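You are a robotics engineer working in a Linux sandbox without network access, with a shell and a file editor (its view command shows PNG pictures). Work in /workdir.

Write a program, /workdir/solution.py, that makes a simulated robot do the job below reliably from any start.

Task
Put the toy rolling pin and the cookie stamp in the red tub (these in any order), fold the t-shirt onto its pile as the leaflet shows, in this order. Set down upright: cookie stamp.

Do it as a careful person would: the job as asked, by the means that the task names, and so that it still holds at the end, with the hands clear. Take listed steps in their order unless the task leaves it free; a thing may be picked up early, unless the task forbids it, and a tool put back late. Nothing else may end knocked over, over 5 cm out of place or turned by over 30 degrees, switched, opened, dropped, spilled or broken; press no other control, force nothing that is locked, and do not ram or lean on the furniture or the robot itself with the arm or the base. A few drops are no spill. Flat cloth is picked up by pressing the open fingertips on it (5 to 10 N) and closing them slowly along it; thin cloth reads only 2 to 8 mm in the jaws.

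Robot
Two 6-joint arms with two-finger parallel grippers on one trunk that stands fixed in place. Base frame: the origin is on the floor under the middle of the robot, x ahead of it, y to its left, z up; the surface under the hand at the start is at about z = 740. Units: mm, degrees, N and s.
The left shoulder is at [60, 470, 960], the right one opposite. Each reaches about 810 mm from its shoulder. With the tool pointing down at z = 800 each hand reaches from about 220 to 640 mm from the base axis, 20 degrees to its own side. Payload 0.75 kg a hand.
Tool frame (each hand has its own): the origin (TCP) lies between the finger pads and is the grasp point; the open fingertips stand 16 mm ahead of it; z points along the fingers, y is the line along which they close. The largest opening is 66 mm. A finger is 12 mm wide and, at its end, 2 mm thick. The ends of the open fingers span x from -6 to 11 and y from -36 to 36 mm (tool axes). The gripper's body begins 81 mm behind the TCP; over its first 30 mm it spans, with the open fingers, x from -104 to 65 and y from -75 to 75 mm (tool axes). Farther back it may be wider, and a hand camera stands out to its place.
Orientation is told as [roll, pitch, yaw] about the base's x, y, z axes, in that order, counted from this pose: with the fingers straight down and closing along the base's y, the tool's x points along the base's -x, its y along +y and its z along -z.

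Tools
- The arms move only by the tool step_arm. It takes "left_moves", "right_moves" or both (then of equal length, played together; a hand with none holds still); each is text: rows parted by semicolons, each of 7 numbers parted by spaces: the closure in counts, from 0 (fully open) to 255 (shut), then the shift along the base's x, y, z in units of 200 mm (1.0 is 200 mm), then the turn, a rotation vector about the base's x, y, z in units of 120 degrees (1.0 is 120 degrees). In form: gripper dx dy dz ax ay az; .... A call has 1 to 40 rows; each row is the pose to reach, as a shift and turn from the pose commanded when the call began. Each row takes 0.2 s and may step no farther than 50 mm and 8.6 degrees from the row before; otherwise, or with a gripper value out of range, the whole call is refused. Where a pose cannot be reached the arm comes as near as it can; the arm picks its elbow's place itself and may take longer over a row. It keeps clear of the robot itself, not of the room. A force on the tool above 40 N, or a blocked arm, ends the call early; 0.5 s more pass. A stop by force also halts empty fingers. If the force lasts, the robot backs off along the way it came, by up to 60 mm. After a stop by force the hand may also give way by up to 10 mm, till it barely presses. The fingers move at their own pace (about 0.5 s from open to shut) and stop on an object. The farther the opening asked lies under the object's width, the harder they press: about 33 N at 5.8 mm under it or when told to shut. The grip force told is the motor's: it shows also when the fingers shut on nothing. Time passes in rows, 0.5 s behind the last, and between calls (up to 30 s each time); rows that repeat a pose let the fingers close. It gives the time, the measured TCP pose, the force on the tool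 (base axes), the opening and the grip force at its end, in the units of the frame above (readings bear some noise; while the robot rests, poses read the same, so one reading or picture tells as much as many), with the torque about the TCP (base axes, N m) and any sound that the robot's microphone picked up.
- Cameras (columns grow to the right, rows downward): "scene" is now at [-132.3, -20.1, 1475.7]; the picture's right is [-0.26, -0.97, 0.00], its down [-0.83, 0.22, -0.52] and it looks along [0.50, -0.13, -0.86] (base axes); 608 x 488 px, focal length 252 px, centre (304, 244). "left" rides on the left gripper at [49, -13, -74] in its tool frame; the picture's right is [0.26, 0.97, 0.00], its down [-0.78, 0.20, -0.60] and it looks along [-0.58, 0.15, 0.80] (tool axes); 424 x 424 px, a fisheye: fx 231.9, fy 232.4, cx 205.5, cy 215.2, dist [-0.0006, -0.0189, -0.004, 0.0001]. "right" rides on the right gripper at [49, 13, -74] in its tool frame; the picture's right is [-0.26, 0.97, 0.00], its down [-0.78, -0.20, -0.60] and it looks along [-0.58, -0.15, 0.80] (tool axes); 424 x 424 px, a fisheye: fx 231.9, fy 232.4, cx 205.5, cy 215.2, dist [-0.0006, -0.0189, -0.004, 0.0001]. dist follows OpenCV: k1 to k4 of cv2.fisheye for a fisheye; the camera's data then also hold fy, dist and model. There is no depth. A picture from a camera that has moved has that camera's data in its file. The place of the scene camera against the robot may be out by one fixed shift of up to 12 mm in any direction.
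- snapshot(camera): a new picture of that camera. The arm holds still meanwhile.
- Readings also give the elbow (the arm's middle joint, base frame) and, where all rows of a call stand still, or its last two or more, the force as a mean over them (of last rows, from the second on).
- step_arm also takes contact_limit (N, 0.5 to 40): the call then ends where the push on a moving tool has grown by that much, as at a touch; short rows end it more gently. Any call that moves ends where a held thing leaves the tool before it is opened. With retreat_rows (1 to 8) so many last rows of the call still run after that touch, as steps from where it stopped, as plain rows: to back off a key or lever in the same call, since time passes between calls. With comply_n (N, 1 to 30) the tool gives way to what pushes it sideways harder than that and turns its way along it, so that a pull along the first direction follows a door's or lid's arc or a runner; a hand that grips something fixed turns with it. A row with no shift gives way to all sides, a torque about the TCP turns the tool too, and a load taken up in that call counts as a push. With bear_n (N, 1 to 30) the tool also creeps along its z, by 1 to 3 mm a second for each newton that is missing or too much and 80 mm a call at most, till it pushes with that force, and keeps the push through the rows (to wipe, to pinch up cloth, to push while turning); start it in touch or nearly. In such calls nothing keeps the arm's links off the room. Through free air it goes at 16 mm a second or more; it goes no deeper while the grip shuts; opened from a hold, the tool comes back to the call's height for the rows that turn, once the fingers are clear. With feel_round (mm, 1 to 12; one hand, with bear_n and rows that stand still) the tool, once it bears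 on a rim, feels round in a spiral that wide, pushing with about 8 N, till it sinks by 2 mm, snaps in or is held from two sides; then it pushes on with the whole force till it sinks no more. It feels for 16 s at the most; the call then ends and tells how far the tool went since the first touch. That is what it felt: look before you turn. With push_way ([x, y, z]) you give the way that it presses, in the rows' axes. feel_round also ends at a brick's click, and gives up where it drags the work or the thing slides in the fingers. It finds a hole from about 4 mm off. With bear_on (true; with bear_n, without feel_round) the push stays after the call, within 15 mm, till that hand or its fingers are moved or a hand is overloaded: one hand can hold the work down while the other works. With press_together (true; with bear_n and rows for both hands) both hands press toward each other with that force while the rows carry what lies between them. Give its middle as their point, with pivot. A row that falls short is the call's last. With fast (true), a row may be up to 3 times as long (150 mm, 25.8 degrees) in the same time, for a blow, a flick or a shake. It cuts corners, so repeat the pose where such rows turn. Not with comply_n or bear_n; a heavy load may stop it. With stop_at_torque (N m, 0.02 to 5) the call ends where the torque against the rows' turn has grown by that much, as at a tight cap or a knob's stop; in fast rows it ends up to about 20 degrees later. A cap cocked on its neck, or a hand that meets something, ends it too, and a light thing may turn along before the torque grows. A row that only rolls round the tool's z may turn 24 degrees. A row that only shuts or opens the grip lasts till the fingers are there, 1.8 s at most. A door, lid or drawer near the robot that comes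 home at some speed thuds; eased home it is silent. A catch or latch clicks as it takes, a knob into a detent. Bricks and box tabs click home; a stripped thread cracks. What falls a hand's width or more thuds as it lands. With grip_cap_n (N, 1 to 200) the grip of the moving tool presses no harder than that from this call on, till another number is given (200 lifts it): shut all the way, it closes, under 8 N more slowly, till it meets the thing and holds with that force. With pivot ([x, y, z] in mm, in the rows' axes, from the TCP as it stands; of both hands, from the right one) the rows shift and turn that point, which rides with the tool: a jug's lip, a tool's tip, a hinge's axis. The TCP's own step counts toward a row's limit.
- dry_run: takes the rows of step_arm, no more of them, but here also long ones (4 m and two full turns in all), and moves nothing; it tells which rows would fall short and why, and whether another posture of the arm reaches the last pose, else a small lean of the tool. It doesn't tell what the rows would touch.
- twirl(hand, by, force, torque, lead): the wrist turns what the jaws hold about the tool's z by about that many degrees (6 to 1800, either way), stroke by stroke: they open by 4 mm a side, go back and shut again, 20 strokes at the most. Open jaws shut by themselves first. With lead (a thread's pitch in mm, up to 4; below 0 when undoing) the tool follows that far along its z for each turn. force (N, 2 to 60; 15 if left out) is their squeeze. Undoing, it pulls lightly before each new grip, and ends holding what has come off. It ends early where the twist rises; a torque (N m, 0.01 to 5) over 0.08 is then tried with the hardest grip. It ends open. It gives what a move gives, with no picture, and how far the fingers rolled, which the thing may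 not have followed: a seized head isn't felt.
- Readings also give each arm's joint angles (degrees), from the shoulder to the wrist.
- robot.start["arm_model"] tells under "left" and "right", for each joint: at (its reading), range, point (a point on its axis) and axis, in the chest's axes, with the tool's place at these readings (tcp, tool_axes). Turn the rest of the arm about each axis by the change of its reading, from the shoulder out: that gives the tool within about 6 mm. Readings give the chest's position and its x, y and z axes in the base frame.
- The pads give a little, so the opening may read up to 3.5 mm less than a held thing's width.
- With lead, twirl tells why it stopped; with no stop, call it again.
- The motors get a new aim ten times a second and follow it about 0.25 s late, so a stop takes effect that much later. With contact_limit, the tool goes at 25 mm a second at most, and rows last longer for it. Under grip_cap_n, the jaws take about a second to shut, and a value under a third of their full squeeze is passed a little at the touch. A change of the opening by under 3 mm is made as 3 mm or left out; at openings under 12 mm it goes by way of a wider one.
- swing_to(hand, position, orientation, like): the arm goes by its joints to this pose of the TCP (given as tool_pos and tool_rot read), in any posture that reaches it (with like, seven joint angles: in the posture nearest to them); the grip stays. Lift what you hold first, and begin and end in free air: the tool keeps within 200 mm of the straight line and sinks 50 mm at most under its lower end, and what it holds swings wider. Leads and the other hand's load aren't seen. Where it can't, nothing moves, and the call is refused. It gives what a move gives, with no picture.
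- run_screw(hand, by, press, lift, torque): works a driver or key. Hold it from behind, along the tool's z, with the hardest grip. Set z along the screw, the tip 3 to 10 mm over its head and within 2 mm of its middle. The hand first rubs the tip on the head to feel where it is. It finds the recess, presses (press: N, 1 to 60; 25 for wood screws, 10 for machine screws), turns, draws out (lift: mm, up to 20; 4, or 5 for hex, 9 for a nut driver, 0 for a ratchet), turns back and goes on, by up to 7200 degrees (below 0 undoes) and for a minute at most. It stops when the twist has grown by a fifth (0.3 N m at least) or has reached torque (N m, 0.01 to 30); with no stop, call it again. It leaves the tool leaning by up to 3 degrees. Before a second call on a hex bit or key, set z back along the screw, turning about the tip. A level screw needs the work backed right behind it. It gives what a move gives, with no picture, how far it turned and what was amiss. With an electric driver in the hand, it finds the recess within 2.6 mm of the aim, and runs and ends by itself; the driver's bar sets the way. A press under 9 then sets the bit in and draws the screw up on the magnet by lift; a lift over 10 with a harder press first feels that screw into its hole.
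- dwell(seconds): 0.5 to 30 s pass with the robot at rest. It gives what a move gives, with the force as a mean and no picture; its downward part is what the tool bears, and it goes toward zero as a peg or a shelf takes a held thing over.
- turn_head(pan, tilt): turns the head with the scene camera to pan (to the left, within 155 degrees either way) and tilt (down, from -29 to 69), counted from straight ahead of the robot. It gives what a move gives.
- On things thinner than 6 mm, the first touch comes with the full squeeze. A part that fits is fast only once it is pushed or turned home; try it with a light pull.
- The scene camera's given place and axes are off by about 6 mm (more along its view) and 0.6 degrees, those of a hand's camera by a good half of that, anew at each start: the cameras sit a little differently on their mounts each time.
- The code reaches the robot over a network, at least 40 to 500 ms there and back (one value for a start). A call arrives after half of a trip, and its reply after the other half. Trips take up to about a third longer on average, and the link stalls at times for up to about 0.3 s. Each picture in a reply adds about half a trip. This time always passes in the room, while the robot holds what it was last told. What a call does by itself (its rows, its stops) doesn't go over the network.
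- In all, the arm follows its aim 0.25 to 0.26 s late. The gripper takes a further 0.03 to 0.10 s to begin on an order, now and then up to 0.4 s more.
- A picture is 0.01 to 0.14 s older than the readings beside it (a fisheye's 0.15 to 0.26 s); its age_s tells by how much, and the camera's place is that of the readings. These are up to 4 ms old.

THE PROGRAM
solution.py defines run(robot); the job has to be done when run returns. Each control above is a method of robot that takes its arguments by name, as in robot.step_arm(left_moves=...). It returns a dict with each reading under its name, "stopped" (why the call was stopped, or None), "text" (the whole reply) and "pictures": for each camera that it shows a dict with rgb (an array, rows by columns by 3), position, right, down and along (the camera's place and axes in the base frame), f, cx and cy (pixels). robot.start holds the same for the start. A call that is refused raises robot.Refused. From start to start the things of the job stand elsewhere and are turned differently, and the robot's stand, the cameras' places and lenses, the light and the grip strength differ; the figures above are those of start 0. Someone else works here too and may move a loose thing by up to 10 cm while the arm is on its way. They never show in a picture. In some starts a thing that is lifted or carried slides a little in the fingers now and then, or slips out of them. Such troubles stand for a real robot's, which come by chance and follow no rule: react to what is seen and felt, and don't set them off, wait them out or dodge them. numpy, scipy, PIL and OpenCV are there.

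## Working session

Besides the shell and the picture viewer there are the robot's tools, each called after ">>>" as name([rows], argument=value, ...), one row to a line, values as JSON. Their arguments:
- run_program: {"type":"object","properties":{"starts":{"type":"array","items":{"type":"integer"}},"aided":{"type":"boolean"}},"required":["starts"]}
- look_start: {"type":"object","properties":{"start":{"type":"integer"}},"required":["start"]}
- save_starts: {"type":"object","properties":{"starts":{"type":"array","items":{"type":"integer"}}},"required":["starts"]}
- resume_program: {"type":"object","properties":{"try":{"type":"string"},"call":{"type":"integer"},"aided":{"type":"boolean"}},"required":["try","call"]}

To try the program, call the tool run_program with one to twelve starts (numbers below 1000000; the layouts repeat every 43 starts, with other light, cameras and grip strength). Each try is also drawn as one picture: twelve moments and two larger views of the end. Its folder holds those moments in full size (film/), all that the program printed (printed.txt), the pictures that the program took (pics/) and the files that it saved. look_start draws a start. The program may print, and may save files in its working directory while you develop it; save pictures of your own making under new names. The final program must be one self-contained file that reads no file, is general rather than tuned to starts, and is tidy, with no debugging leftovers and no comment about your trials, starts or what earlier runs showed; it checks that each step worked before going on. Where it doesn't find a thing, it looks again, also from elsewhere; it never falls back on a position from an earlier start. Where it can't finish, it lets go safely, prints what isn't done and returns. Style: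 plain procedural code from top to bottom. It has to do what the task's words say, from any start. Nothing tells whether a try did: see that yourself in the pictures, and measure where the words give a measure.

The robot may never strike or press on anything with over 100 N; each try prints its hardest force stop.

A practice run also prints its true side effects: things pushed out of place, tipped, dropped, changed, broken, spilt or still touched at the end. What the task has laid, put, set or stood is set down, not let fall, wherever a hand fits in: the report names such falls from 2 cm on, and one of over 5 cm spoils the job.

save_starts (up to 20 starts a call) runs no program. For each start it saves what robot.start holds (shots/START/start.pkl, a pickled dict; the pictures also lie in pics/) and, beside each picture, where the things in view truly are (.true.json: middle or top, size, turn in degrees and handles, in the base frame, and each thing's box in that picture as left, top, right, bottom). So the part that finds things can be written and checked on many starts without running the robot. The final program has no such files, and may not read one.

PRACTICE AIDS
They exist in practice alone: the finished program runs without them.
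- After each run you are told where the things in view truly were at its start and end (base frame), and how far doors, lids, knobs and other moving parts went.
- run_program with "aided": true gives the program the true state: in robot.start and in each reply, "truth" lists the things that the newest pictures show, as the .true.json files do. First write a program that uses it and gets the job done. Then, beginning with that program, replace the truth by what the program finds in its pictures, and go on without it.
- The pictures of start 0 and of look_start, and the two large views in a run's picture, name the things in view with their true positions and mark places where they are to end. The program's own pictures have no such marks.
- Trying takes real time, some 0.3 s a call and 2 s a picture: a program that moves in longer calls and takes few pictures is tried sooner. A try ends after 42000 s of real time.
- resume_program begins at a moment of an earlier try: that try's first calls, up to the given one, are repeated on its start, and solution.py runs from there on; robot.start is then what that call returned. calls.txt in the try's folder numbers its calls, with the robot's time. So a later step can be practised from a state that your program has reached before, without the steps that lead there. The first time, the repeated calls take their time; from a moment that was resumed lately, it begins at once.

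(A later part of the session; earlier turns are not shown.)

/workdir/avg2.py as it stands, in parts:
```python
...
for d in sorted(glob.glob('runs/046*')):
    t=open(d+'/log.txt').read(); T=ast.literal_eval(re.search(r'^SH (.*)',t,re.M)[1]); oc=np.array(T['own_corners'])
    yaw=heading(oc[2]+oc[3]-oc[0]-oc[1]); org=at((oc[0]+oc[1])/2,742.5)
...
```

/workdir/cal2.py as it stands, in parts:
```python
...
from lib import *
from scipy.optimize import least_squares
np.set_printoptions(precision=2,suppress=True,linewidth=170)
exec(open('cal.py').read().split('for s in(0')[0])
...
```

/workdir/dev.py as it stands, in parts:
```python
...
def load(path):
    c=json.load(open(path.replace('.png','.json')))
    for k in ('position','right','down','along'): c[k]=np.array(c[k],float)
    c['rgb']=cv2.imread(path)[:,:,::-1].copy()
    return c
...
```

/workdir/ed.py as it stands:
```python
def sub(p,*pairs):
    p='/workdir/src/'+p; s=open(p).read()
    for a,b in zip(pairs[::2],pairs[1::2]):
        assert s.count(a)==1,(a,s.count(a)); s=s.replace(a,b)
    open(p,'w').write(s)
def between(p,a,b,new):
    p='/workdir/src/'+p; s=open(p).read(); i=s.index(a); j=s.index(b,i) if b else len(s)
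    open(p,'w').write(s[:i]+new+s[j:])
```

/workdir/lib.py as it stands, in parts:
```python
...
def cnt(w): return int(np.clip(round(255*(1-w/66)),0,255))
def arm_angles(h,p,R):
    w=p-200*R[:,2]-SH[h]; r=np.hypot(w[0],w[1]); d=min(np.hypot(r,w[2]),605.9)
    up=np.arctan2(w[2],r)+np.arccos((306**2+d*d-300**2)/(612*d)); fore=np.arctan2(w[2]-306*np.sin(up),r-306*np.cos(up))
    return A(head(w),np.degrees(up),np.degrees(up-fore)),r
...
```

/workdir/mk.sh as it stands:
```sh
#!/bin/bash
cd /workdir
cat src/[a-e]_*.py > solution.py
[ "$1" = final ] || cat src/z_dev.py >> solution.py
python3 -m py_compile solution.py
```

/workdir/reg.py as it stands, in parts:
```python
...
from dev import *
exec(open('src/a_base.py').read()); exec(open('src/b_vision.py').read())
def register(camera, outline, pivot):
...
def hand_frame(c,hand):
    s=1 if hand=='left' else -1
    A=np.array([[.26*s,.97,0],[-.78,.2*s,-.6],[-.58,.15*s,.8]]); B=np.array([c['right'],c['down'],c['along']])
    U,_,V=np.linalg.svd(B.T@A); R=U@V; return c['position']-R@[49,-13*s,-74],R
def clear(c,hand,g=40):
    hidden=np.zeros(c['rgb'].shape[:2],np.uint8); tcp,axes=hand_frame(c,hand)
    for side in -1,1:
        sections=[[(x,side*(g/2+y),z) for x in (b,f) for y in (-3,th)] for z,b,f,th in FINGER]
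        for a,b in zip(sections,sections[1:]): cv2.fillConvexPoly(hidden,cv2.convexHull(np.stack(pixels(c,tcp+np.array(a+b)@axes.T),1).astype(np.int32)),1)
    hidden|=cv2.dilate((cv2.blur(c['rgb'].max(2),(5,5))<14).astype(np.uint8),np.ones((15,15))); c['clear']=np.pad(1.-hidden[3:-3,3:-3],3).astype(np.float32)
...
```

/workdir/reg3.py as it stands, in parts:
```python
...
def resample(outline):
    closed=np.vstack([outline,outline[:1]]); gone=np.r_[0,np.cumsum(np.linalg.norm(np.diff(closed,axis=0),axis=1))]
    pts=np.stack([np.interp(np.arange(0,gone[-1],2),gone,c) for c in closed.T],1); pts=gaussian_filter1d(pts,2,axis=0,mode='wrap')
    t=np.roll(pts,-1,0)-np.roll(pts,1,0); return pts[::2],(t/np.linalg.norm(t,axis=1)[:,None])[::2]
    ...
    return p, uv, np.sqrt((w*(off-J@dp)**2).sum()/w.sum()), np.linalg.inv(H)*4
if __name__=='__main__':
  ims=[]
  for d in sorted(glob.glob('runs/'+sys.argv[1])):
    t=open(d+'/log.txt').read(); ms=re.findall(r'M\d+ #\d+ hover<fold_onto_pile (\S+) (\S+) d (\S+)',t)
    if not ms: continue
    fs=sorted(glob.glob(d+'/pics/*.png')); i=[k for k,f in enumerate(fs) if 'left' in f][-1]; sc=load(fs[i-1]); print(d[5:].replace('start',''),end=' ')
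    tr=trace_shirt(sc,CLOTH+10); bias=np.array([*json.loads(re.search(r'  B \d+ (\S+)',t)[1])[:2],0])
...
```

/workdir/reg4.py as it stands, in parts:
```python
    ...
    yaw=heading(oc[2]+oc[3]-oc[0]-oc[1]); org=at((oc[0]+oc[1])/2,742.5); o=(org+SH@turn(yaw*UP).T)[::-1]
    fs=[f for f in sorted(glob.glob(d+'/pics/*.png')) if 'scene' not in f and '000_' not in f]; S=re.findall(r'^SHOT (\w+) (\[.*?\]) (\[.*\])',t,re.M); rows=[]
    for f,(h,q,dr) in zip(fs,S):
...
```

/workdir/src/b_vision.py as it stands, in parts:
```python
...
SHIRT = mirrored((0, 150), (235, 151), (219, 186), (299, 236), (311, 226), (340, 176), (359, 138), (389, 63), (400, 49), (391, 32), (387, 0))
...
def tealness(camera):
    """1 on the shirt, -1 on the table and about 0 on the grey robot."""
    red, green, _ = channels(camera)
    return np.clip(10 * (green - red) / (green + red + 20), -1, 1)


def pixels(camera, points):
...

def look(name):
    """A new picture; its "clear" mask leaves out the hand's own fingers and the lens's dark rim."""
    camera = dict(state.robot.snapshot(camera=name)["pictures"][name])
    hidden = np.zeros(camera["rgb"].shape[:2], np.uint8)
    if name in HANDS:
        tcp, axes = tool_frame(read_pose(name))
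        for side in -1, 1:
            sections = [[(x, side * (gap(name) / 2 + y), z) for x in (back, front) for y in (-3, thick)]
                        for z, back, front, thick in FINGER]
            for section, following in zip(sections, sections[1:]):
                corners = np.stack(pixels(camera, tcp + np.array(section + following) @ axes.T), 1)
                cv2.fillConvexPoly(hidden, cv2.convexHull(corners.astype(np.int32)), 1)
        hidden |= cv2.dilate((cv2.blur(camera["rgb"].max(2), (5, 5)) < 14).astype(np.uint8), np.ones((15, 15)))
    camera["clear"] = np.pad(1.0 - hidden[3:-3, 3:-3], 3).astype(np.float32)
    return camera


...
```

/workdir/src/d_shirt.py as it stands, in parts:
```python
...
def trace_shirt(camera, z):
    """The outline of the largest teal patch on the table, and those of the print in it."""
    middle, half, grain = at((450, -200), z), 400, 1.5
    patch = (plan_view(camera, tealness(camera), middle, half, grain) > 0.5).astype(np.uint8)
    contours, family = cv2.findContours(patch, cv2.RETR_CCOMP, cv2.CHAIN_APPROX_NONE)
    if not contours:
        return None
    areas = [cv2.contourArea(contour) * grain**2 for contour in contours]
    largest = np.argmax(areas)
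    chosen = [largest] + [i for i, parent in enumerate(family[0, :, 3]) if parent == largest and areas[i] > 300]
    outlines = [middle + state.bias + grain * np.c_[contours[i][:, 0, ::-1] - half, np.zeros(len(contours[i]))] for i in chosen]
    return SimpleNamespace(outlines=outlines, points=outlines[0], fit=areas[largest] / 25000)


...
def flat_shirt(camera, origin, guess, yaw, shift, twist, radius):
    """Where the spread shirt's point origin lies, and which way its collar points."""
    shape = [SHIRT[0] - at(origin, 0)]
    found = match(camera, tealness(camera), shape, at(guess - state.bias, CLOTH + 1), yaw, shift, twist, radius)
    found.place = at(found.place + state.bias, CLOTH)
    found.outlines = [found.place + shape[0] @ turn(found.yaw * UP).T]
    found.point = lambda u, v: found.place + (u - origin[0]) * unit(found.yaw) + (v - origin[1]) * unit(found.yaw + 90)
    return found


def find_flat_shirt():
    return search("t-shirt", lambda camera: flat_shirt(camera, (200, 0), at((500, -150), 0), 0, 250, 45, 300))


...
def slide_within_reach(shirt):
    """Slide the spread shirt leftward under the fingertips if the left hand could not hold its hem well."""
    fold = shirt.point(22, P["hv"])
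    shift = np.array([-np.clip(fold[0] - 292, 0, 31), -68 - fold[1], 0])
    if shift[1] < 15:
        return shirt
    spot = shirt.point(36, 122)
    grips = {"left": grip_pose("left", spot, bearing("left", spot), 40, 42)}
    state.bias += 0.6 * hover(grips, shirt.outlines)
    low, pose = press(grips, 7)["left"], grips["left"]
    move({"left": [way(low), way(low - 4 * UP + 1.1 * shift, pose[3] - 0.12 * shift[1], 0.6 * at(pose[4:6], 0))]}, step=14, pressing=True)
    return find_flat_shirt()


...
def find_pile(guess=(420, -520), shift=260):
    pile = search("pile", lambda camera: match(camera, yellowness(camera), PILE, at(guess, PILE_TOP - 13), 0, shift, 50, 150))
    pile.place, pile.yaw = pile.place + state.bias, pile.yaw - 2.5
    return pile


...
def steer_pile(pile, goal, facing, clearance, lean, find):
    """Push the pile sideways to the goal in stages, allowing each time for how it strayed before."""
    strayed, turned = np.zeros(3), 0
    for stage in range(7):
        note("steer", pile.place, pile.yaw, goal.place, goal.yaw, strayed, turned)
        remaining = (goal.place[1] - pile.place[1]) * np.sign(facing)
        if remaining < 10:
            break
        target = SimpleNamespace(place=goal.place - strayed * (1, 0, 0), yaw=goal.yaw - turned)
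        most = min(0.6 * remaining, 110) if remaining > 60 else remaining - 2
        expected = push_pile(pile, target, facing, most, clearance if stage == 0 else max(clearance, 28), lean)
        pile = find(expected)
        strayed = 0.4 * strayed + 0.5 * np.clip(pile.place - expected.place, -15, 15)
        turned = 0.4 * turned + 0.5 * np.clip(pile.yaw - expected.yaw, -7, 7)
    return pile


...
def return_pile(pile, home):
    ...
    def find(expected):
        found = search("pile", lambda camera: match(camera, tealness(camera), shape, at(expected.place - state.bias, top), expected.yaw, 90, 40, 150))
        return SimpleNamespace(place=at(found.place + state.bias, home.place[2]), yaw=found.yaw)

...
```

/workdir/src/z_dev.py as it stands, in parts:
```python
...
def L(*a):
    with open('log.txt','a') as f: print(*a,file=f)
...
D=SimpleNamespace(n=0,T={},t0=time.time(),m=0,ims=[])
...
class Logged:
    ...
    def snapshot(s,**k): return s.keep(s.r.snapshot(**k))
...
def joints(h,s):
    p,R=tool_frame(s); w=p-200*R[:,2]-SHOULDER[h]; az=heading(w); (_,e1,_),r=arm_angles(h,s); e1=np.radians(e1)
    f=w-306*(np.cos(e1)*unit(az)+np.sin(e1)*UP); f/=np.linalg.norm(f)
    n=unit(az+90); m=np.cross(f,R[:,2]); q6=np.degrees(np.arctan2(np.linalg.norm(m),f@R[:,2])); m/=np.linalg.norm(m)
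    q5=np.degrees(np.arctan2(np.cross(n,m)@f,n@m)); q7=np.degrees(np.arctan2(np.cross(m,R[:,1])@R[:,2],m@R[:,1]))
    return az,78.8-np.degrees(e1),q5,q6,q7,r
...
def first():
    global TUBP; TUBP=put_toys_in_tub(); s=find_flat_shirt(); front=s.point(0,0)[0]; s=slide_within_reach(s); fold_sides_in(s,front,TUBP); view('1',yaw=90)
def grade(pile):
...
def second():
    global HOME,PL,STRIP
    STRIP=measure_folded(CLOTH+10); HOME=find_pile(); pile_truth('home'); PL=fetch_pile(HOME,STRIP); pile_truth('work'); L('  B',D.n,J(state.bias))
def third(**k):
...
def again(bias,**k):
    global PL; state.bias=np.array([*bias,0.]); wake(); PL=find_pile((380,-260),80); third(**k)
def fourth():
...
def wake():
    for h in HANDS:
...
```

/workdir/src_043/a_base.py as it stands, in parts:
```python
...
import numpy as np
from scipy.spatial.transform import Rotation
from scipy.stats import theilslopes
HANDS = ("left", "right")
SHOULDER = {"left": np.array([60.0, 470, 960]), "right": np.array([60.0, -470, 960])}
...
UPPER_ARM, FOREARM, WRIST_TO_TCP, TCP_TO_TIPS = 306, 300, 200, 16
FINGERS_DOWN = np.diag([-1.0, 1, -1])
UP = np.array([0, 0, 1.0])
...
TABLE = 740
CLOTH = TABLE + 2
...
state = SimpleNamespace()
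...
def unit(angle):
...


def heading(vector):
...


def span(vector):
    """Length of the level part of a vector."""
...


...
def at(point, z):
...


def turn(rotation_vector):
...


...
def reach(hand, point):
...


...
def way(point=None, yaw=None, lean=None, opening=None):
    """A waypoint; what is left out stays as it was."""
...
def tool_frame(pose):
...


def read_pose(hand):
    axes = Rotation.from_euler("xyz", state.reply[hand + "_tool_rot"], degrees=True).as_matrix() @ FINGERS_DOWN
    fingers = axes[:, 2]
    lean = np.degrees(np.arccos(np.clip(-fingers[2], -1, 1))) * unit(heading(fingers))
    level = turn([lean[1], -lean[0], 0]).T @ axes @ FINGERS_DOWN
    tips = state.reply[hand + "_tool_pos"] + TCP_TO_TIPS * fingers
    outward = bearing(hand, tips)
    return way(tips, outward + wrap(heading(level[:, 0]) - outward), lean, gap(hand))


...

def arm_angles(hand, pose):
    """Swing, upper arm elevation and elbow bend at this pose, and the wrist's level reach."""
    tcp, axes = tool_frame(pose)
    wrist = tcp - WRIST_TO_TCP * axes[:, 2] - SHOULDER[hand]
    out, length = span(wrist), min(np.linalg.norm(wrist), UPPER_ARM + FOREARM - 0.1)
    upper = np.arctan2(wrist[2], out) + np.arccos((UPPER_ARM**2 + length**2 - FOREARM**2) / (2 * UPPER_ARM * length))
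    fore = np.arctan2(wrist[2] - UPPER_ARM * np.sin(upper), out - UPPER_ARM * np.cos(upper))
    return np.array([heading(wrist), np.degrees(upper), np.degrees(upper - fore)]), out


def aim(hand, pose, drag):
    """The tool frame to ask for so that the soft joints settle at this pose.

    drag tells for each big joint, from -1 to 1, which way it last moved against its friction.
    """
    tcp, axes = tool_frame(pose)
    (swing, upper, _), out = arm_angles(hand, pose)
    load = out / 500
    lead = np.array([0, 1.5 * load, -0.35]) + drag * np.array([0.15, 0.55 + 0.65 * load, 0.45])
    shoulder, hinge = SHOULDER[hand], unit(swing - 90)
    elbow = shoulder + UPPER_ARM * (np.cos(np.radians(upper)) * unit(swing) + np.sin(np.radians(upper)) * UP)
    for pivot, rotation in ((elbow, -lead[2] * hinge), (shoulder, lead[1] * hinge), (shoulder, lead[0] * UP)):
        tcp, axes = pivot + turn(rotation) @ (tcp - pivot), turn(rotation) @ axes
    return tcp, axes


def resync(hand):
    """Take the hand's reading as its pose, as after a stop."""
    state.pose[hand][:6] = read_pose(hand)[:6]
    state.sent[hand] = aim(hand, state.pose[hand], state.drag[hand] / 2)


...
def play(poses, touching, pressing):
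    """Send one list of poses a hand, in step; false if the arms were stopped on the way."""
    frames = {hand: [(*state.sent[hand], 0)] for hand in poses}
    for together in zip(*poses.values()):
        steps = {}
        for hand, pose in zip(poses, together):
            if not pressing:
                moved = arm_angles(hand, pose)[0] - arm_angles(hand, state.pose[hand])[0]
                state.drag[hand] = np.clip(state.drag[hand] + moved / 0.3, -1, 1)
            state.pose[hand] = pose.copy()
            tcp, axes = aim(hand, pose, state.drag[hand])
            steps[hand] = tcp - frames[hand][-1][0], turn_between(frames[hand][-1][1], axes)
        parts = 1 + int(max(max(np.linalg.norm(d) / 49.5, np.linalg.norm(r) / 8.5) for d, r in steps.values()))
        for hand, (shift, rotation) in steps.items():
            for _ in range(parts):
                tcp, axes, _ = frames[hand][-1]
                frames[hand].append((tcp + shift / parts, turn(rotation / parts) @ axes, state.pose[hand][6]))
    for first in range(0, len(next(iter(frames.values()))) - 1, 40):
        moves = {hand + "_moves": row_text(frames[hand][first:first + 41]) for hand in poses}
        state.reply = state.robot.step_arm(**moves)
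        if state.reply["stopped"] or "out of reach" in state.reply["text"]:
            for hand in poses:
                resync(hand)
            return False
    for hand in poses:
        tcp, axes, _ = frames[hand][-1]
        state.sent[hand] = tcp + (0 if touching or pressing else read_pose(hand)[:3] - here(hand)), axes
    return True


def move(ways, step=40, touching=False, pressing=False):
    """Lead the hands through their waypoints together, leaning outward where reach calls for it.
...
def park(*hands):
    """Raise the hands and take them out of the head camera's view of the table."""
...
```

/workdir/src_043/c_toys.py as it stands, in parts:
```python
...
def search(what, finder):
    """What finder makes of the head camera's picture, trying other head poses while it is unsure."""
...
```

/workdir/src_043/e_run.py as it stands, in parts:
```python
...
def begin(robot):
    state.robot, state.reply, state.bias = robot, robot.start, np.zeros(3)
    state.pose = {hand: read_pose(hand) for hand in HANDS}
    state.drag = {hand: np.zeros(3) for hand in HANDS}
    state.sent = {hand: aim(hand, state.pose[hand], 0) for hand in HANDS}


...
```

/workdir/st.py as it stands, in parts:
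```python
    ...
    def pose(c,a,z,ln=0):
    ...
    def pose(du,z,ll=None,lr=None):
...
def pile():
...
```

```bash
cd /workdir; cat > jm2.py <<'EOF'
import warnings,ast; warnings.simplefilter('ignore')
from reg3 import *
np.set_printoptions(linewidth=200,suppress=True,precision=1)
def chain(h,tips,R):
    W=tips-216*R[:,2]; w=W-SHOULDER[h]; out=span(w); Ln=min(np.linalg.norm(w),605.9); az=heading(w)
    e=np.arctan2(w[2],out)+np.arccos((306**2+Ln**2-300**2)/(2*306*Ln)); E=SHOULDER[h]+306*(np.cos(e)*unit(az)+np.sin(e)*UP); f=(W-E)/np.linalg.norm(W-E); n=unit(az+90); m=np.cross(f,R[:,2]); m/=np.linalg.norm(m)
    return [(UP,SHOULDER[h]),(n,SHOULDER[h]),(n,E),(f,W),(m,W),(R[:,2],W)]
def jac(h,tips,R): return np.array([np.r_[a,np.radians(np.cross(a,tips-p))] for a,p in chain(h,tips,R)]).T
def torque(h,tips,R):
    g=tips-130*R[:,2]; return np.array([np.cross(g-p,-UP)@a for a,p in chain(h,tips,R)])/np.array([500,500,300,50,50,50])
def edges(c,image,ring,tang,tips,p,rng):
    "p: true = read turned by p[:3] about tips and shifted by p[3:]"
    def seen(p, pts): return np.stack(pixels(c, tips + (pts - tips - p[3:]) @ turn(p[:3])), 1)
    uv = seen(p, ring); t = seen(p, ring + tang) - uv; n = np.c_[t[:, 1], -t[:, 0]] / np.linalg.norm(t,axis=1)[:, None]
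    s = np.arange(-rng, rng + 1.); g = (uv[:, None] + s[:, None] * n[:, None]).astype(np.float32)
    prof = cv2.remap(image, g[..., 0], g[..., 1], cv2.INTER_LINEAR); cl = cv2.remap(c['clear'], g[..., 0], g[..., 1], cv2.INTER_LINEAR) > .99
    d = (prof[:, 2:] - prof[:, :-2]) * (cl[:, :-2] & cl[:, 2:]); k = d.argmax(1); st = d.max(1)
    dd=np.maximum(d,0)*(np.abs(np.arange(d.shape[1])-k[:,None])<=2); off=(dd*s[1:-1]).sum(1)/(dd.sum(1)+1e-9)
    J = np.stack([((seen(p + .1 * e, ring) - uv) * n).sum(1) / .1 for e in np.eye(6)], 1)
    ok=st>.45; return J[ok],off[ok],1/(1+(J[ok,3:]**2).sum(1))
def load_all(pat):
  G={}
  for d in sorted(glob.glob('runs/'+pat)):
    t=open(d+'/log.txt').read(); T=ast.literal_eval(re.search(r'^SH (.*)',t,re.M)[1]); oc=np.array(T['own_corners'])
    yaw=heading(oc[2]+oc[3]-oc[0]-oc[1]); org=at((oc[0]+oc[1])/2,742.5); o=(org+SHIRT[0]@turn(yaw*UP).T)[::-1]
    fs=[f for f in sorted(glob.glob(d+'/pics/*.png')) if 'scene' not in f]; S=[('left',0,'[0,0,0]'),('right',0,'[0,0,0]')]+re.findall(r'^SHOT (\w+) (\[.*?\]) (\[.*\])',t,re.M)
    for f,(h,q,dr) in zip(fs,S):
        c=load(f); clear(c,h,66 if q==0 else 44); tcp,R=hand_frame(c,h); tips=tcp+16*R[:,2]
        G.setdefault((d[9:],h),[]).append(SimpleNamespace(c=c,im=tealness(c),rt=resample(o),tips=tips,R=R,J=jac(h,tips,R),tq=torque(h,tips,R),drag=np.array(json.loads(dr)),h=h))
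  return G
def fit(items,n,basis,prior,x0=None,rngs=(30,24,18,12,8,6,4,4),fixed=lambda s:0):
    x=np.zeros(n) if x0 is None else x0.copy(); x0=x.copy()
    for rng in rngs:
        E=[edges(s.c,s.im,*s.rt,s.tips,basis(s)@x+fixed(s),rng) for s in items]; J=np.vstack([e[0]@basis(s) for e,s in zip(E,items)]); off=np.concatenate([e[1] for e in E]); w0=np.concatenate([e[2] for e in E]); dx=0*x
        for _ in range(4):
            w=w0/(1+((off-J@dx)/(rng/3))**2); dx=np.linalg.solve(J.T@(J*w[:,None])+np.diag(4/prior**2),J.T@(w*off)-4/prior**2*(x-x0))
        x=x+dx
    return x,np.sqrt((w*(off-J@dx)**2).sum()/w.sum())
if __name__=='__main__':
    G=load_all(sys.argv[1]); rows=[]
    for k,items in G.items():
        x,res=fit(items,6,lambda s:s.J,np.ones(6)*2); print(k,x,'%.2f'%res)
        for s in items:
            s.p,s.res=fit([s],6,lambda s:np.eye(6),np.array([3,3,3,15,15,15.]),s.J@x,(16,12,8,6,4,4)); J,off,w=edges(s.c,s.im,*s.rt,s.tips,s.p,4); s.H=J.T@(J*w[:,None]); s.c=s.im=s.rt=None
    pickle.dump(G,open('v/cal2.pkl','wb'))
EOF
python3 jm2.py '046*'
cat > jm3.py <<'EOF'
from jm2 import *
G=pickle.load(open('v/cal2.pkl','rb')); keys=list(G)
def run(common,label):
    A=[];y=[];Ws=[]
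    for i,k in enumerate(keys):
        for s in G[k]:
            B=np.zeros((6,6*len(keys))); B[:,6*i:6*i+6]=s.J; A.append(np.hstack([B,common(s)])); y.append(s.p)
            C=np.linalg.inv(s.H+1e-4*np.eye(6))*2+np.diag([.2,.2,.2,1,1,1])**2; Ws.append(np.linalg.cholesky(np.linalg.inv(C)).T)
    n=A[0].shape[1]; pr=np.diag(np.r_[np.tile(1/np.array([.6,.6,.8,2,2,2]),len(keys)),np.ones(n-6*len(keys))*.1])
    x=np.linalg.lstsq(np.vstack([W@a for W,a in zip(Ws,A)]+[pr]),np.r_[np.concatenate([W@b for W,b in zip(Ws,y)]),np.zeros(n)],rcond=None)[0]
    e=np.array([b-a@x for a,b in zip(A,y)]); print(label,'med',1.48*np.median(abs(e),0),'chi',np.sqrt(np.mean([(W@r)**2 for W,r in zip(Ws,e)])).round(2),'common',x[6*len(keys):]); return x,e
run(lambda s:np.zeros((6,0)),'none')
run(lambda s:(s.J*s.tq)[:,1:],'sag')
x,e=run(lambda s:np.hstack([(s.J*s.tq)[:,1:],s.J[:,:3]*s.drag]),'sag+drag')
x,e=run(lambda s:np.hstack([(s.J*s.tq)[:,1:],(s.J*np.tanh(4*s.tq))[:,3:5],s.J[:,1:3],s.J[:,:3]*s.drag]),'sag+lash')
print(x[:6*len(keys)].reshape(-1,6))
EOF
python3 jm3.py | sed -E 's/\[ +/[/g; s/  +/ /g'
```

```text
('start1', 'left') [ 0.7 -1.9  2.4 -1.7 -0.7  0. ] 0.78
('start1', 'right') [ 0.9  0.3 -0.6 -2.2 -0.8  2.1] 0.91
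('start21', 'left') [ 1.7 -1.2  1.3 -4.7  0.1 -2.1] 0.74
('start21', 'right') [-0.7  0.2 -0.8  2.1  0.1  2.4] 1.05
('start26', 'left') [ 1.2 -0.6  0.9 -1.9  0.8  2.6] 0.88
('start26', 'right') [ 1.1  1.8 -2.9 -4.2  1.7 -0.4] 1.17
('start3', 'left') [ 0.2  1.4 -3.5  0.1  4.1 -1.6] 1.07
('start3', 'right') [-1.1 -0.3 -0.3  3.  -0.9 -0.8] 1.11
none med [0.5 0.7 0.3 5.1 2.8 2.8] chi 1.8 common []
sag med [0.5 0.7 0.3 5. 2.8 2.9] chi 1.77 common [0.7 -0.7 0.1 0.1 -0. ]
sag+drag med [0.5 0.7 0.3 4.8 2.5 2.6] chi 1.75 common [0.8 -0.7 0.1 0.2 -0. 0. 0.1 -0. ]
sag+lash med [0.4 0.6 0.3 4.9 2.5 2.7] chi 1.75 common [1.4 -2.1 0.3 0.5 -0. -0.1 -0.1 -1.4 1.5 0. 0.1 -0.1]
[[0.8 -0.7 0.8 -1.7 1.1 0. ]
 [0.5 0.3 0.3 -1.9 -1.2 1.7]
 [1.7 -1.1 1.2 -4.5 0.4 -2.1]
 [-0.6 0.1 -0.3 1.9 0.2 2.8]
 [1.1 0.1 -0.2 -1.8 2.1 2.5]
 [1.1 1.8 -1.8 -4.1 0.9 -0.7]
 [0.3 0.6 -1.6 -0.3 3.2 -1.5]
 [-1.1 -1.1 1.7 2.9 -1.9 -0.6]]
```

```bash
cd /workdir; cp -r src src_046; python3 - <<'EOF'
from ed import *
sub('a_base.py','from scipy.spatial','from scipy.optimize import least_squares\nfrom scipy.spatial',
'''def read_pose(hand):
    axes = Rotation.from_euler("xyz", state.reply[hand + "_tool_rot"], degrees=True).as_matrix() @ FINGERS_DOWN
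    fingers = axes[:, 2]
''','''def read_frame(hand):
    axes = Rotation.from_euler("xyz", state.reply[hand + "_tool_rot"], degrees=True).as_matrix() @ FINGERS_DOWN
    return np.array(state.reply[hand + "_tool_pos"], float), axes


def read_pose(hand):
    """The hand's true pose, by its reading and its joints' known errors."""
    tcp, axes = read_frame(hand)
    rotation, shift = bend(hand, tcp, axes, state.errors[hand])
    tcp, axes = rotation @ tcp + shift, rotation @ axes
    fingers = axes[:, 2]
''','tips = state.reply[hand + "_tool_pos"] + TCP_TO_TIPS * fingers','tips = tcp + TCP_TO_TIPS * fingers',
'''def arm_angles(hand, pose):
    """Swing, upper arm elevation and elbow bend at this pose, and the wrist's level reach."""
    tcp, axes = tool_frame(pose)
''','''def arm_angles(hand, tcp, axes):
    """Swing, upper arm elevation and elbow bend at this tool frame, and the wrist's level reach."""
''','moved = arm_angles(hand, pose)[0] - arm_angles(hand, state.pose[hand])[0]','moved = arm_angles(hand, *tool_frame(pose))[0] - arm_angles(hand, *tool_frame(state.pose[hand]))[0]')
between('a_base.py','def aim(','def resync','''def bend(hand, tcp, axes, angles):
    """The rotation and shift that small turns of the six joints give to all that rides on the hand."""
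    (swing, upper, _), _ = arm_angles(hand, tcp, axes)
    shoulder, wrist, hinge = SHOULDER[hand], tcp - WRIST_TO_TCP * axes[:, 2], unit(swing - 90)
    elbow = shoulder + UPPER_ARM * (np.cos(np.radians(upper)) * unit(swing) + np.sin(np.radians(upper)) * UP)
    joints = ((UP, shoulder), (hinge, shoulder), (-hinge, elbow),
              (wrist - elbow, wrist), (np.cross(wrist - elbow, axes[:, 2]), wrist), (axes[:, 2], wrist))
    rotation, shift = np.eye(3), np.zeros(3)
    for (axis, pivot), angle in zip(joints, angles):
        step = turn(angle * axis / np.linalg.norm(axis))
        rotation, shift = rotation @ step, shift + rotation @ (pivot - step @ pivot)
    return rotation, shift


def aim(hand, pose, drag):
    """The tool frame to ask for so that the soft joints truly settle at this pose.

    drag tells for each big joint, from -1 to 1, which way it last moved against its friction.
    """
    tcp, axes = tool_frame(pose)
    load = arm_angles(hand, tcp, axes)[1] / 500
    lead = np.array([0, 1.5 * load, -0.35]) + drag * np.array([0.15, 0.55 + 0.65 * load, 0.45])
    rotation, shift = bend(hand, tcp, axes, np.r_[lead, 0, 0, 0] - state.errors[hand])
    return rotation @ tcp + shift, rotation @ axes


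''')
sub('b_vision.py','''def look(name):
    """A new picture; its "clear" mask leaves out the hand's own fingers and the lens's dark rim."""
    camera = dict(state.robot.snapshot(camera=name)["pictures"][name])
    hidden = np.zeros(camera["rgb"].shape[:2], np.uint8)
    if name in HANDS:
''','''def displaced(camera, rotation, shift):
    turned = {axis: rotation @ camera[axis] for axis in ("right", "down", "along")}
    return {**camera, **turned, "position": rotation @ camera["position"] + shift}


def look(name):
    """A new picture, from its true place; the "clear" mask leaves out the hand's own fingers and the lens's dark rim."""
    camera = state.robot.snapshot(camera=name)["pictures"][name]
    hidden = np.zeros(camera["rgb"].shape[:2], np.uint8)
    if name == "scene":
        camera = displaced(camera, np.eye(3), state.head_error)
    else:
        camera = displaced(camera, *bend(name, *read_frame(name), state.errors[name]))
''')
open('/workdir/src/c_calib.py','w').write('''# ---------------------------------------------------------------- calibration
# The joints read a few degrees off, which would leave one fingertip in the air over thin cloth.

# Where each hand looks from: along and across the shirt, height, yaw, and the size and heading of its lean.
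LOOKOUTS = {"left": ((200, 170, 140, -90, 25, -90), (20, 74, 120, 0, 14, 0)),
            "right": ((240, 20, 150, 15, 18, 15), (200, -40, 140, -90, 20, 90))}
LIKELY_ERRORS = np.r_[np.tile((0.8, 0.8, 1, 2.5, 2.5, 2.5), 2), 8, 8]


def edge_offsets(camera, spots, normals, within):
    """How many pixels along its normal each spot lies from the shirt's edge, and whether an edge is seen there."""
    steps = np.arange(-within, within + 1)
    columns, rows = np.float32(spots.T[..., None] + normals.T[..., None] * steps)
    teal, clear = (cv2.remap(image, columns, rows, cv2.INTER_LINEAR) for image in (tealness(camera), camera["clear"]))
    fall = np.maximum(teal[:, :-2] - teal[:, 2:], 0) * (np.minimum(clear[:, :-2], clear[:, 2:]) > 0.99)
    fall *= np.abs(np.arange(fall.shape[1]) - fall.argmax(1)[:, None]) <= 2
    return fall @ steps[1:-1] / (fall.sum(1) + 1e-9), fall.sum(1) > 1.5


def fit_errors(shots, outline):
    """The joint errors and the outline's shift that lay it on the shirt's edges in all shots; None if none do."""
    ring = np.vstack([np.linspace(corner, following, int(span(following - corner) / 6), endpoint=False)
                      for corner, following in zip(outline, np.roll(outline, -1, 0))])

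    def project(errors):
        joints = dict(zip(HANDS, errors[:12].reshape(2, 6)))
        return np.array([np.stack(pixels(displaced(camera, *bend(hand, *frame, joints[hand])), ring + at(errors[12:], 0)), 1)
                         for hand, frame, camera in shots])

    errors = np.zeros(14)
    for within in 40, 32, 24, 18, 12, 8, 6, 4:
        spots = project(errors)
        along = np.roll(spots, -1, 1) - np.roll(spots, 1, 1)
        size = np.linalg.norm(along, axis=2)
        normals = along[..., ::-1] * (1, -1) / size[..., None]
        offsets, seen = map(np.array, zip(*[edge_offsets(shot[2], *lines, within) for shot, *lines in zip(shots, spots, normals)]))
        weights = 1 / np.hypot(1, size[seen] / 12)

        def misfit(trial):
            return weights * (((project(trial) - spots) * normals).sum(2) - offsets)[seen]

        errors = least_squares(lambda trial: np.r_[misfit(trial), 2 * trial / LIKELY_ERRORS], errors,
                               loss="cauchy", f_scale=max(within / 3, 2), max_nfev=4).x
    note("fit", 10 * errors, seen.sum(1), 100 * np.median(np.abs(misfit(errors))))
    return errors if seen.sum(1).min() > 30 and np.median(np.abs(misfit(errors))) < 1 else None


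def calibrate():
    """Learn the errors of the joints and of the head camera's place by looking at the spread shirt with both hands."""
    for higher in 0, 40:
        shirt, shots = find_flat_shirt(), []
        for hand, lookouts in LOOKOUTS.items():
            for along, across, height, yaw, lean, toward in lookouts:
                point = at(shirt.point(along, across), TABLE + height + higher)
                move({hand: [way(point + 25 * UP, yaw, lean * unit(toward)), way(point)]}, step=48)
                shots.append((hand, read_frame(hand), look(hand)))
            park(hand)
        errors = fit_errors(shots, shirt.outlines[0])
        if errors is not None:
            state.errors, state.head_error = dict(zip(HANDS, errors[:12].reshape(2, 6))), at(errors[12:], 0)
            for hand in HANDS:
                state.pose[hand][:6] = read_pose(hand)[:6]
            return


''')
import re
s=open('/workdir/src/d_shirt.py').read()
s=s.replace('middle + state.bias + grain','middle + grain').replace('at(guess - state.bias, CLOTH + 1)','at(guess, CLOTH + 1)').replace('at(found.place + state.bias, CLOTH)','at(found.place, CLOTH)').replace('state.bias += 0.6 * hover','hover').replace('pile.place, pile.yaw = pile.place + state.bias, pile.yaw - 2.5','pile.yaw -= 2.5').replace('expected.place - state.bias','expected.place').replace('found.place + state.bias','found.place')
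assert 'bias' not in s; open('/workdir/src/d_shirt.py','w').write(s)
sub('e_run.py','state.robot, state.reply, state.bias = robot, robot.start, np.zeros(3)\n','state.robot, state.reply = robot, robot.start\n    state.errors, state.head_error = {hand: np.zeros(6) for hand in HANDS}, np.zeros(3)\n')
s=open('/workdir/src/z_dev.py').read()
s=s.replace('arm_angles(h,s)','arm_angles(h,p,R)').replace("L('  B',D.n,J(state.bias))","L('  B',D.n,ERR())").replace("global PL; state.bias=np.array([*bias,0.]); wake();","global PL; seterr(bias); wake();").replace("global TUBP; TUBP=","global TUBP; calibrate(); L('  E',ERR()); TUBP=")
s+='''def ERR(): return str(np.round(np.r_[state.errors['left'],state.errors['right'],state.head_error[:2]],2).tolist()).replace(' ','')
def seterr(e):
    e=np.array(e,float); state.errors=dict(zip(HANDS,e[:12].reshape(2,6))); state.head_error=at(e[12:],0)
    for h in HANDS: resync(h)
'''
open('/workdir/src/z_dev.py','w').write(s)
EOF
./mk.sh
cat > jm4.py <<'EOF'
import warnings,ast,re,time; warnings.simplefilter('ignore')
from dev import *
import reg
for f in sorted(glob.glob('src/[a-d]_*.py')): exec(open(f).read())
np.set_printoptions(linewidth=200,suppress=True,precision=1)
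note=lambda *a:print(*[np.round(x).astype(int) if not isinstance(x,str) else x for x in a])
G=pickle.load(open('v/cal2.pkl','rb'))
for d in sorted(glob.glob('runs/046*')):
    sc=load(sorted(glob.glob(d+'/pics/*scene.png'))[1]); sc['clear']=np.ones(sc['rgb'].shape[:2],np.float32); s=flat_shirt(sc,(200,0),at((500,-150),0),0,250,45,300)
    fs=[f for f in sorted(glob.glob(d+'/pics/*.png')) if 'scene' not in f and '000_' not in f]; shots=[]
    for i in 13,12,0,2:
        h='left' if 'left' in fs[i] else 'right'; c=load(fs[i]); reg.clear(c,h,44); shots.append((h,reg.hand_frame(c,h),c))
    t=time.time(); e=fit_errors(shots,s.outlines[0]); print('%.1fs'%(time.time()-t),s.yaw,s.point(0,0))
    for h,x in zip(HANDS,e[:12].reshape(2,6)):
        r=[]
        for it in G[(d[9:],h)]:
            R,sh=bend(h,it.tips-16*it.R[:,2],it.R,x); r.append(it.p-np.r_[Rotation.from_matrix(R).as_rotvec(degrees=True),R@it.tips+sh-it.tips])
        print('  ',h,'mean',np.mean(r,0),'sd',np.std(r,0),'raw',np.sqrt(np.mean([it.p**2 for it in G[(d[9:],h)]],0)))
EOF
python3 jm4.py | sed -E 's/\[ +/[/g; s/  +/ /g'
```

```text
fit [-2 3 -2 -14 4 -12 2 4 9 -23 -7 20 8 -117] [156 127 96 120] 31
0.5s 5.042028597151244 [246.8 -106.4 742. ]
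 left mean [0.2 1.1 -0.2 6.9 9.7 2.3] sd [0.6 0.6 0.2 3.3 2.3 4.5] raw [1.1 2.3 1.2 4.6 6.5 7.3]
 right mean [1.2 -0.4 0.5 2.2 6.6 0.1] sd [0.8 0.6 0.4 4.8 3.1 2.4] raw [1.1 2.1 1. 6.8 3.5 2.7]
fit [18 8 6 -47 4 -18 -18 -1 -3 32 -4 12 -106 75] [156 160 97 127] 30
0.5s 4.583662361046586 [363. -265.6 742. ]
 left mean [0.2 0.2 0.1 0.8 -0.4 1.2] sd [0.4 0.3 0.3 2.2 2.7 1.7] raw [3. 5. 3.7 7.6 7.2 7.9]
 right mean [-1.1 -0.1 -0. -2.5 6. 1.3] sd [0.4 0.9 0.4 4.8 3.2 2.3] raw [2.2 1. 3.4 6.5 3.6 4.5]
fit [-14 -3 -4 -16 5 5 6 18 39 -42 1 -3 -158 -223] [157 113 101 113] 37
0.5s 4.583662361046586 [297. -154. 742.]
 left mean [0.6 1. 0.4 19.2 17.4 3.1] sd [0.6 0.6 0.3 4.7 2.9 4. ] raw [0.9 2.4 1.4 5.6 7.4 4.6]
 right mean [1.3 -1.2 0.8 16.3 16.2 0.1] sd [0.6 0.6 0.4 5.2 4. 3.3] raw [3.3 2.3 2.6 9.4 5. 6.1]
fit [0 -6 -18 5 31 -25 -16 0 -7 38 -6 -14 104 -26] [143 120 91 129] 55
0.6s 5.042028597151244 [340.4 -203.6 742. ]
 left mean [-0.3 0.8 -0.9 4. -1. 0.6] sd [0.2 0.5 0.2 1.6 2.7 4.1] raw [1. 2.3 1.6 2.7 4.5 4.7]
 right mean [-0.3 -0.8 -0.3 -2.9 -1.1 -0.7] sd [0.6 0.8 0.4 4.6 3.1 2. ] raw [3.5 0.7 1.2 6.6 2.3 6.3]
```

```bash
cd /workdir; python3 - <<'EOF'
from ed import *
sub('c_calib.py','''        weights = 1 / np.hypot(1, size[seen] / 12)
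''','''        weights = 1 / np.hypot(1, size[seen] / 12) / np.hypot(1, 3 * offsets[seen] / within)
''','''        errors = least_squares(lambda trial: np.r_[misfit(trial), 2 * trial / LIKELY_ERRORS], errors,
                               loss="cauchy", f_scale=max(within / 3, 2), max_nfev=4).x
''','''        errors = least_squares(lambda trial: np.r_[misfit(trial), PR * trial / LIKELY_ERRORS], errors, max_nfev=4).x
''')
EOF
sed -i 's/^G=pickle/PR=float(os.environ["PR"]); G=pickle/' jm4.py; for p in 3 6; do PR=$p python3 jm4.py | sed -E 's/\[ +/[/g; s/  +/ /g; s/ raw.*//' | grep -v '^0\.'; done
```

```text
fit [0 3 -1 -15 4 -10 3 0 3 -24 -4 21 23 -104] [156 127 95 121] 28
 left mean [0.1 1. -0.2 5.8 8.4 2.2] sd [0.5 0.6 0.2 3.5 2.1 4.5]
 right mean [1.2 -0.4 0.6 1.1 5.3 -0.2] sd [0.8 0.6 0.4 4.8 3.1 2.2]
fit [17 5 0 -46 5 -19 -17 0 -3 30 -4 14 -104 61] [155 161 98 128] 29
 left mean [0.3 0.3 0.1 0.5 0.9 1.4] sd [0.4 0.3 0.3 2. 2.7 1.7]
 right mean [-0.9 -0.1 0. -2.5 6.4 1.3] sd [0.4 0.9 0.4 4.9 3.2 2.3]
fit [-6 -1 -2 -17 6 12 10 0 4 -47 17 1 -89 -173] [157 112 100 113] 32
 left mean [0.6 1. 0.3 13.7 12.8 2.6] sd [0.5 0.6 0.3 4.2 2.1 4. ]
 right mean [1.7 -0.9 0.9 10.5 10.4 -1.5] sd [0.6 0.6 0.4 4.7 3.8 2.6]
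fit [-1 3 -1 4 24 -27 -12 1 -6 37 -5 -10 71 -6] [142 121 91 128] 45
 left mean [-0.4 0.6 -0.9 6.9 -2.5 0.9] sd [0.2 0.5 0.2 1.7 3.3 3.9]
 right mean [-0.2 -0.9 -0.3 -0.7 -3.4 -0.4] sd [0.7 0.7 0.4 4.5 2.8 2. ]
fit [1 4 -1 -15 4 -9 2 0 2 -22 -4 17 26 -96] [156 127 96 120] 32
 left mean [0.1 1. -0.2 5.4 7.8 2.3] sd [0.5 0.6 0.2 3.6 2. 4.5]
 right mean [1.1 -0.4 0.4 0.6 5.2 -0.3] sd [0.8 0.6 0.4 4.7 3.2 2.1]
fit [15 3 -2 -45 5 -21 -14 0 -2 25 -3 17 -117 44] [157 160 101 126] 35
 left mean [0.3 0.4 0.2 1.6 2.4 1.5] sd [0.4 0.3 0.3 1.7 2.6 1.7]
 right mean [-0.4 -0. -0.1 -1.3 5.1 1.7] sd [0.4 0.8 0.3 5. 2.9 2.2]
fit [0 0 0 -17 6 16 4 0 2 -40 12 -5 -35 -129] [153 112 101 110] 43
 left mean [0.5 1. 0.1 9.5 9. 2.4] sd [0.5 0.6 0.3 4. 1.6 3.9]
 right mean [0.7 -0.6 1. 6.7 10.3 -3.1] sd [0.5 0.6 0.4 4.5 4.2 2.3]
fit [-2 4 1 4 24 -24 -9 1 -5 34 -5 -6 53 -3] [143 121 89 129] 46
 left mean [-0.5 0.6 -0.7 7.5 -2.6 1.4] sd [0.2 0.5 0.2 1.7 3.3 3.9]
 right mean [0.1 -0.9 -0.2 0.7 -4.7 -0.2] sd [0.7 0.7 0.4 4.5 2.6 2. ]
```

```bash
cd /workdir; python3 - <<'EOF'
from ed import *
sub('c_calib.py','ring + at(errors[12:], 0)), 1)\n                         for hand, frame, camera in shots])','ring + at(errors[12:14], 0) + own), 1)\n                         for (hand, frame, camera), own in zip(shots, errors[14:].reshape(-1, 3))])',
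'errors = np.zeros(14)','errors = np.zeros(len(LIKELY_ERRORS))','2), 8, 8]','2), 8, 8, np.full(12, SG)]','at(errors[12:], 0)\n','at(errors[12:14], 0)\n','note("fit", 10 * errors,','note("fit", 10 * errors[:14], errors[14:],')
EOF
sed -i 's/^for f in sorted(glob.glob(.src/SG=float(os.environ["SG"])\n&/' jm4.py; for p in 3 6; do SG=$p PR=3 python3 jm4.py | sed -E 's/\[ +/[/g; s/  +/ /g; s/ raw.*//' | grep -v '^0\.'; done
```

```text
fit [2 4 -1 -16 9 -8 2 0 3 -18 -8 15 17 -66] [-2 -2 0 2 1 -1 -2 0 0 2 0 1] [161 127 96 121] 20
1.0s 5.042028597151244 [246.8 -106.4 742. ]
 left mean [-0.2 0.7 -0.3 5.6 6.2 2.3] sd [0.5 0.5 0.2 4. 2.2 4.4]
 right mean [0.6 -0.5 0.2 1. 3.2 0.1] sd [0.8 0.7 0.4 4.6 3.3 2. ]
fit [13 4 -1 -43 5 -25 -10 1 -3 19 1 26 -141 42] [-2 1 -1 0 -1 0 2 0 1 -3 1 -2] [154 161 101 128] 22
1.0s 4.583662361046586 [363. -265.6 742. ]
 left mean [0.3 0.3 0.1 3.6 3.6 1.9] sd [0.4 0.2 0.3 1.5 2.3 1.8]
 right mean [0.1 -0.1 0.3 0.2 4.5 0.6] sd [0.4 0.6 0.3 5.2 2.7 2.2]
fit [0 0 -1 -16 12 17 7 -1 3 -37 9 -8 -53 -102] [-2 0 0 2 0 0 -4 -1 -1 4 -1 2] [159 112 101 114] 23
 left mean [0.1 0.7 0.2 10.3 7.4 2.1] sd [0.4 0.5 0.2 4.2 1.8 3.8]
 right mean [0.4 -0.8 0.5 8.3 7.6 -1.1] sd [0.5 0.7 0.4 4.3 4.2 2.3]
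fit [0 4 -2 -2 27 -18 -6 3 -3 29 -7 -1 52 -10] [1 -4 2 -1 2 -2 1 1 2 -1 -1 -2] [147 122 90 128] 26
1.0s 5.042028597151244 [340.4 -203.6 742. ]
 left mean [-0.3 0.3 -0.3 7.9 -2.4 0.2] sd [0.3 0.6 0.2 1.8 3.3 4. ]
 right mean [0.4 -0.6 -0.2 1.3 -5.4 -0.4] sd [0.7 0.6 0.4 4.6 2.5 2.2]
fit [3 3 -1 -17 11 -7 2 0 2 -15 -9 12 9 -44] [-3 -4 -1 2 1 -3 -2 0 0 4 1 2] [161 127 94 120] 19
1.1s 5.042028597151244 [246.8 -106.4 742. ]
 left mean [-0.3 0.5 -0.3 6.2 5.5 2.9] sd [0.4 0.5 0.1 4.2 2.4 4.3]
 right mean [0.3 -0.5 0. 1. 2. -0.4] sd [0.8 0.7 0.4 4.5 3.3 2. ]
fit [11 3 -2 -41 5 -28 -8 1 -3 16 1 30 -143 34] [-4 1 -2 -2 -2 -1 2 1 1 -5 1 -2] [154 161 101 129] 22
1.0s 4.583662361046586 [363. -265.6 742. ]
 left mean [0.2 0.3 0.1 5.1 4.8 2.8] sd [0.4 0.2 0.4 1.4 2.1 1.9]
 right mean [0.4 -0.1 0.5 1. 3.8 0.8] sd [0.4 0.5 0.3 5.3 2.7 2.1]
fit [2 1 -1 -18 15 19 5 -2 2 -33 7 -11 -44 -76] [-5 -2 0 1 0 -1 -5 -1 0 5 -1 3] [158 112 99 114] 22
 left mean [-0.1 0.5 0.2 10.1 5.9 2. ] sd [0.4 0.5 0.1 4.3 1.8 3.7]
 right mean [0.1 -0.8 0.3 7.3 6.8 -1.5] sd [0.5 0.7 0.4 4.2 4.3 2.3]
fit [0 3 -2 -4 29 -17 -3 3 -3 26 -9 3 40 0] [0 -5 2 0 3 -4 2 3 2 0 0 -3] [147 122 91 127] 22
1.0s 5.042028597151244 [340.4 -203.6 742. ]
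 left mean [-0.4 0. -0.2 8.7 -2.6 0.5] sd [0.3 0.6 0.2 1.8 3.4 4. ]
 right mean [0.6 -0.4 -0.1 2. -7.5 -0.3] sd [0.7 0.6 0.4 4.6 2.5 2.3]
```

```bash
cd /workdir; python3 - <<'EOF'
from ed import *
sub('c_calib.py','np.full(12, SG)','np.full(12, 4.5)','PR * trial','3 * trial','(0.8, 0.8, 1, 2.5, 2.5, 2.5)','(0.6, 0.6, 0.7, 2.5, 2.5, 2.5)')
EOF
echo 'ALL()' > default_job.txt; ./mk.sh
```

```text
(no output)
```

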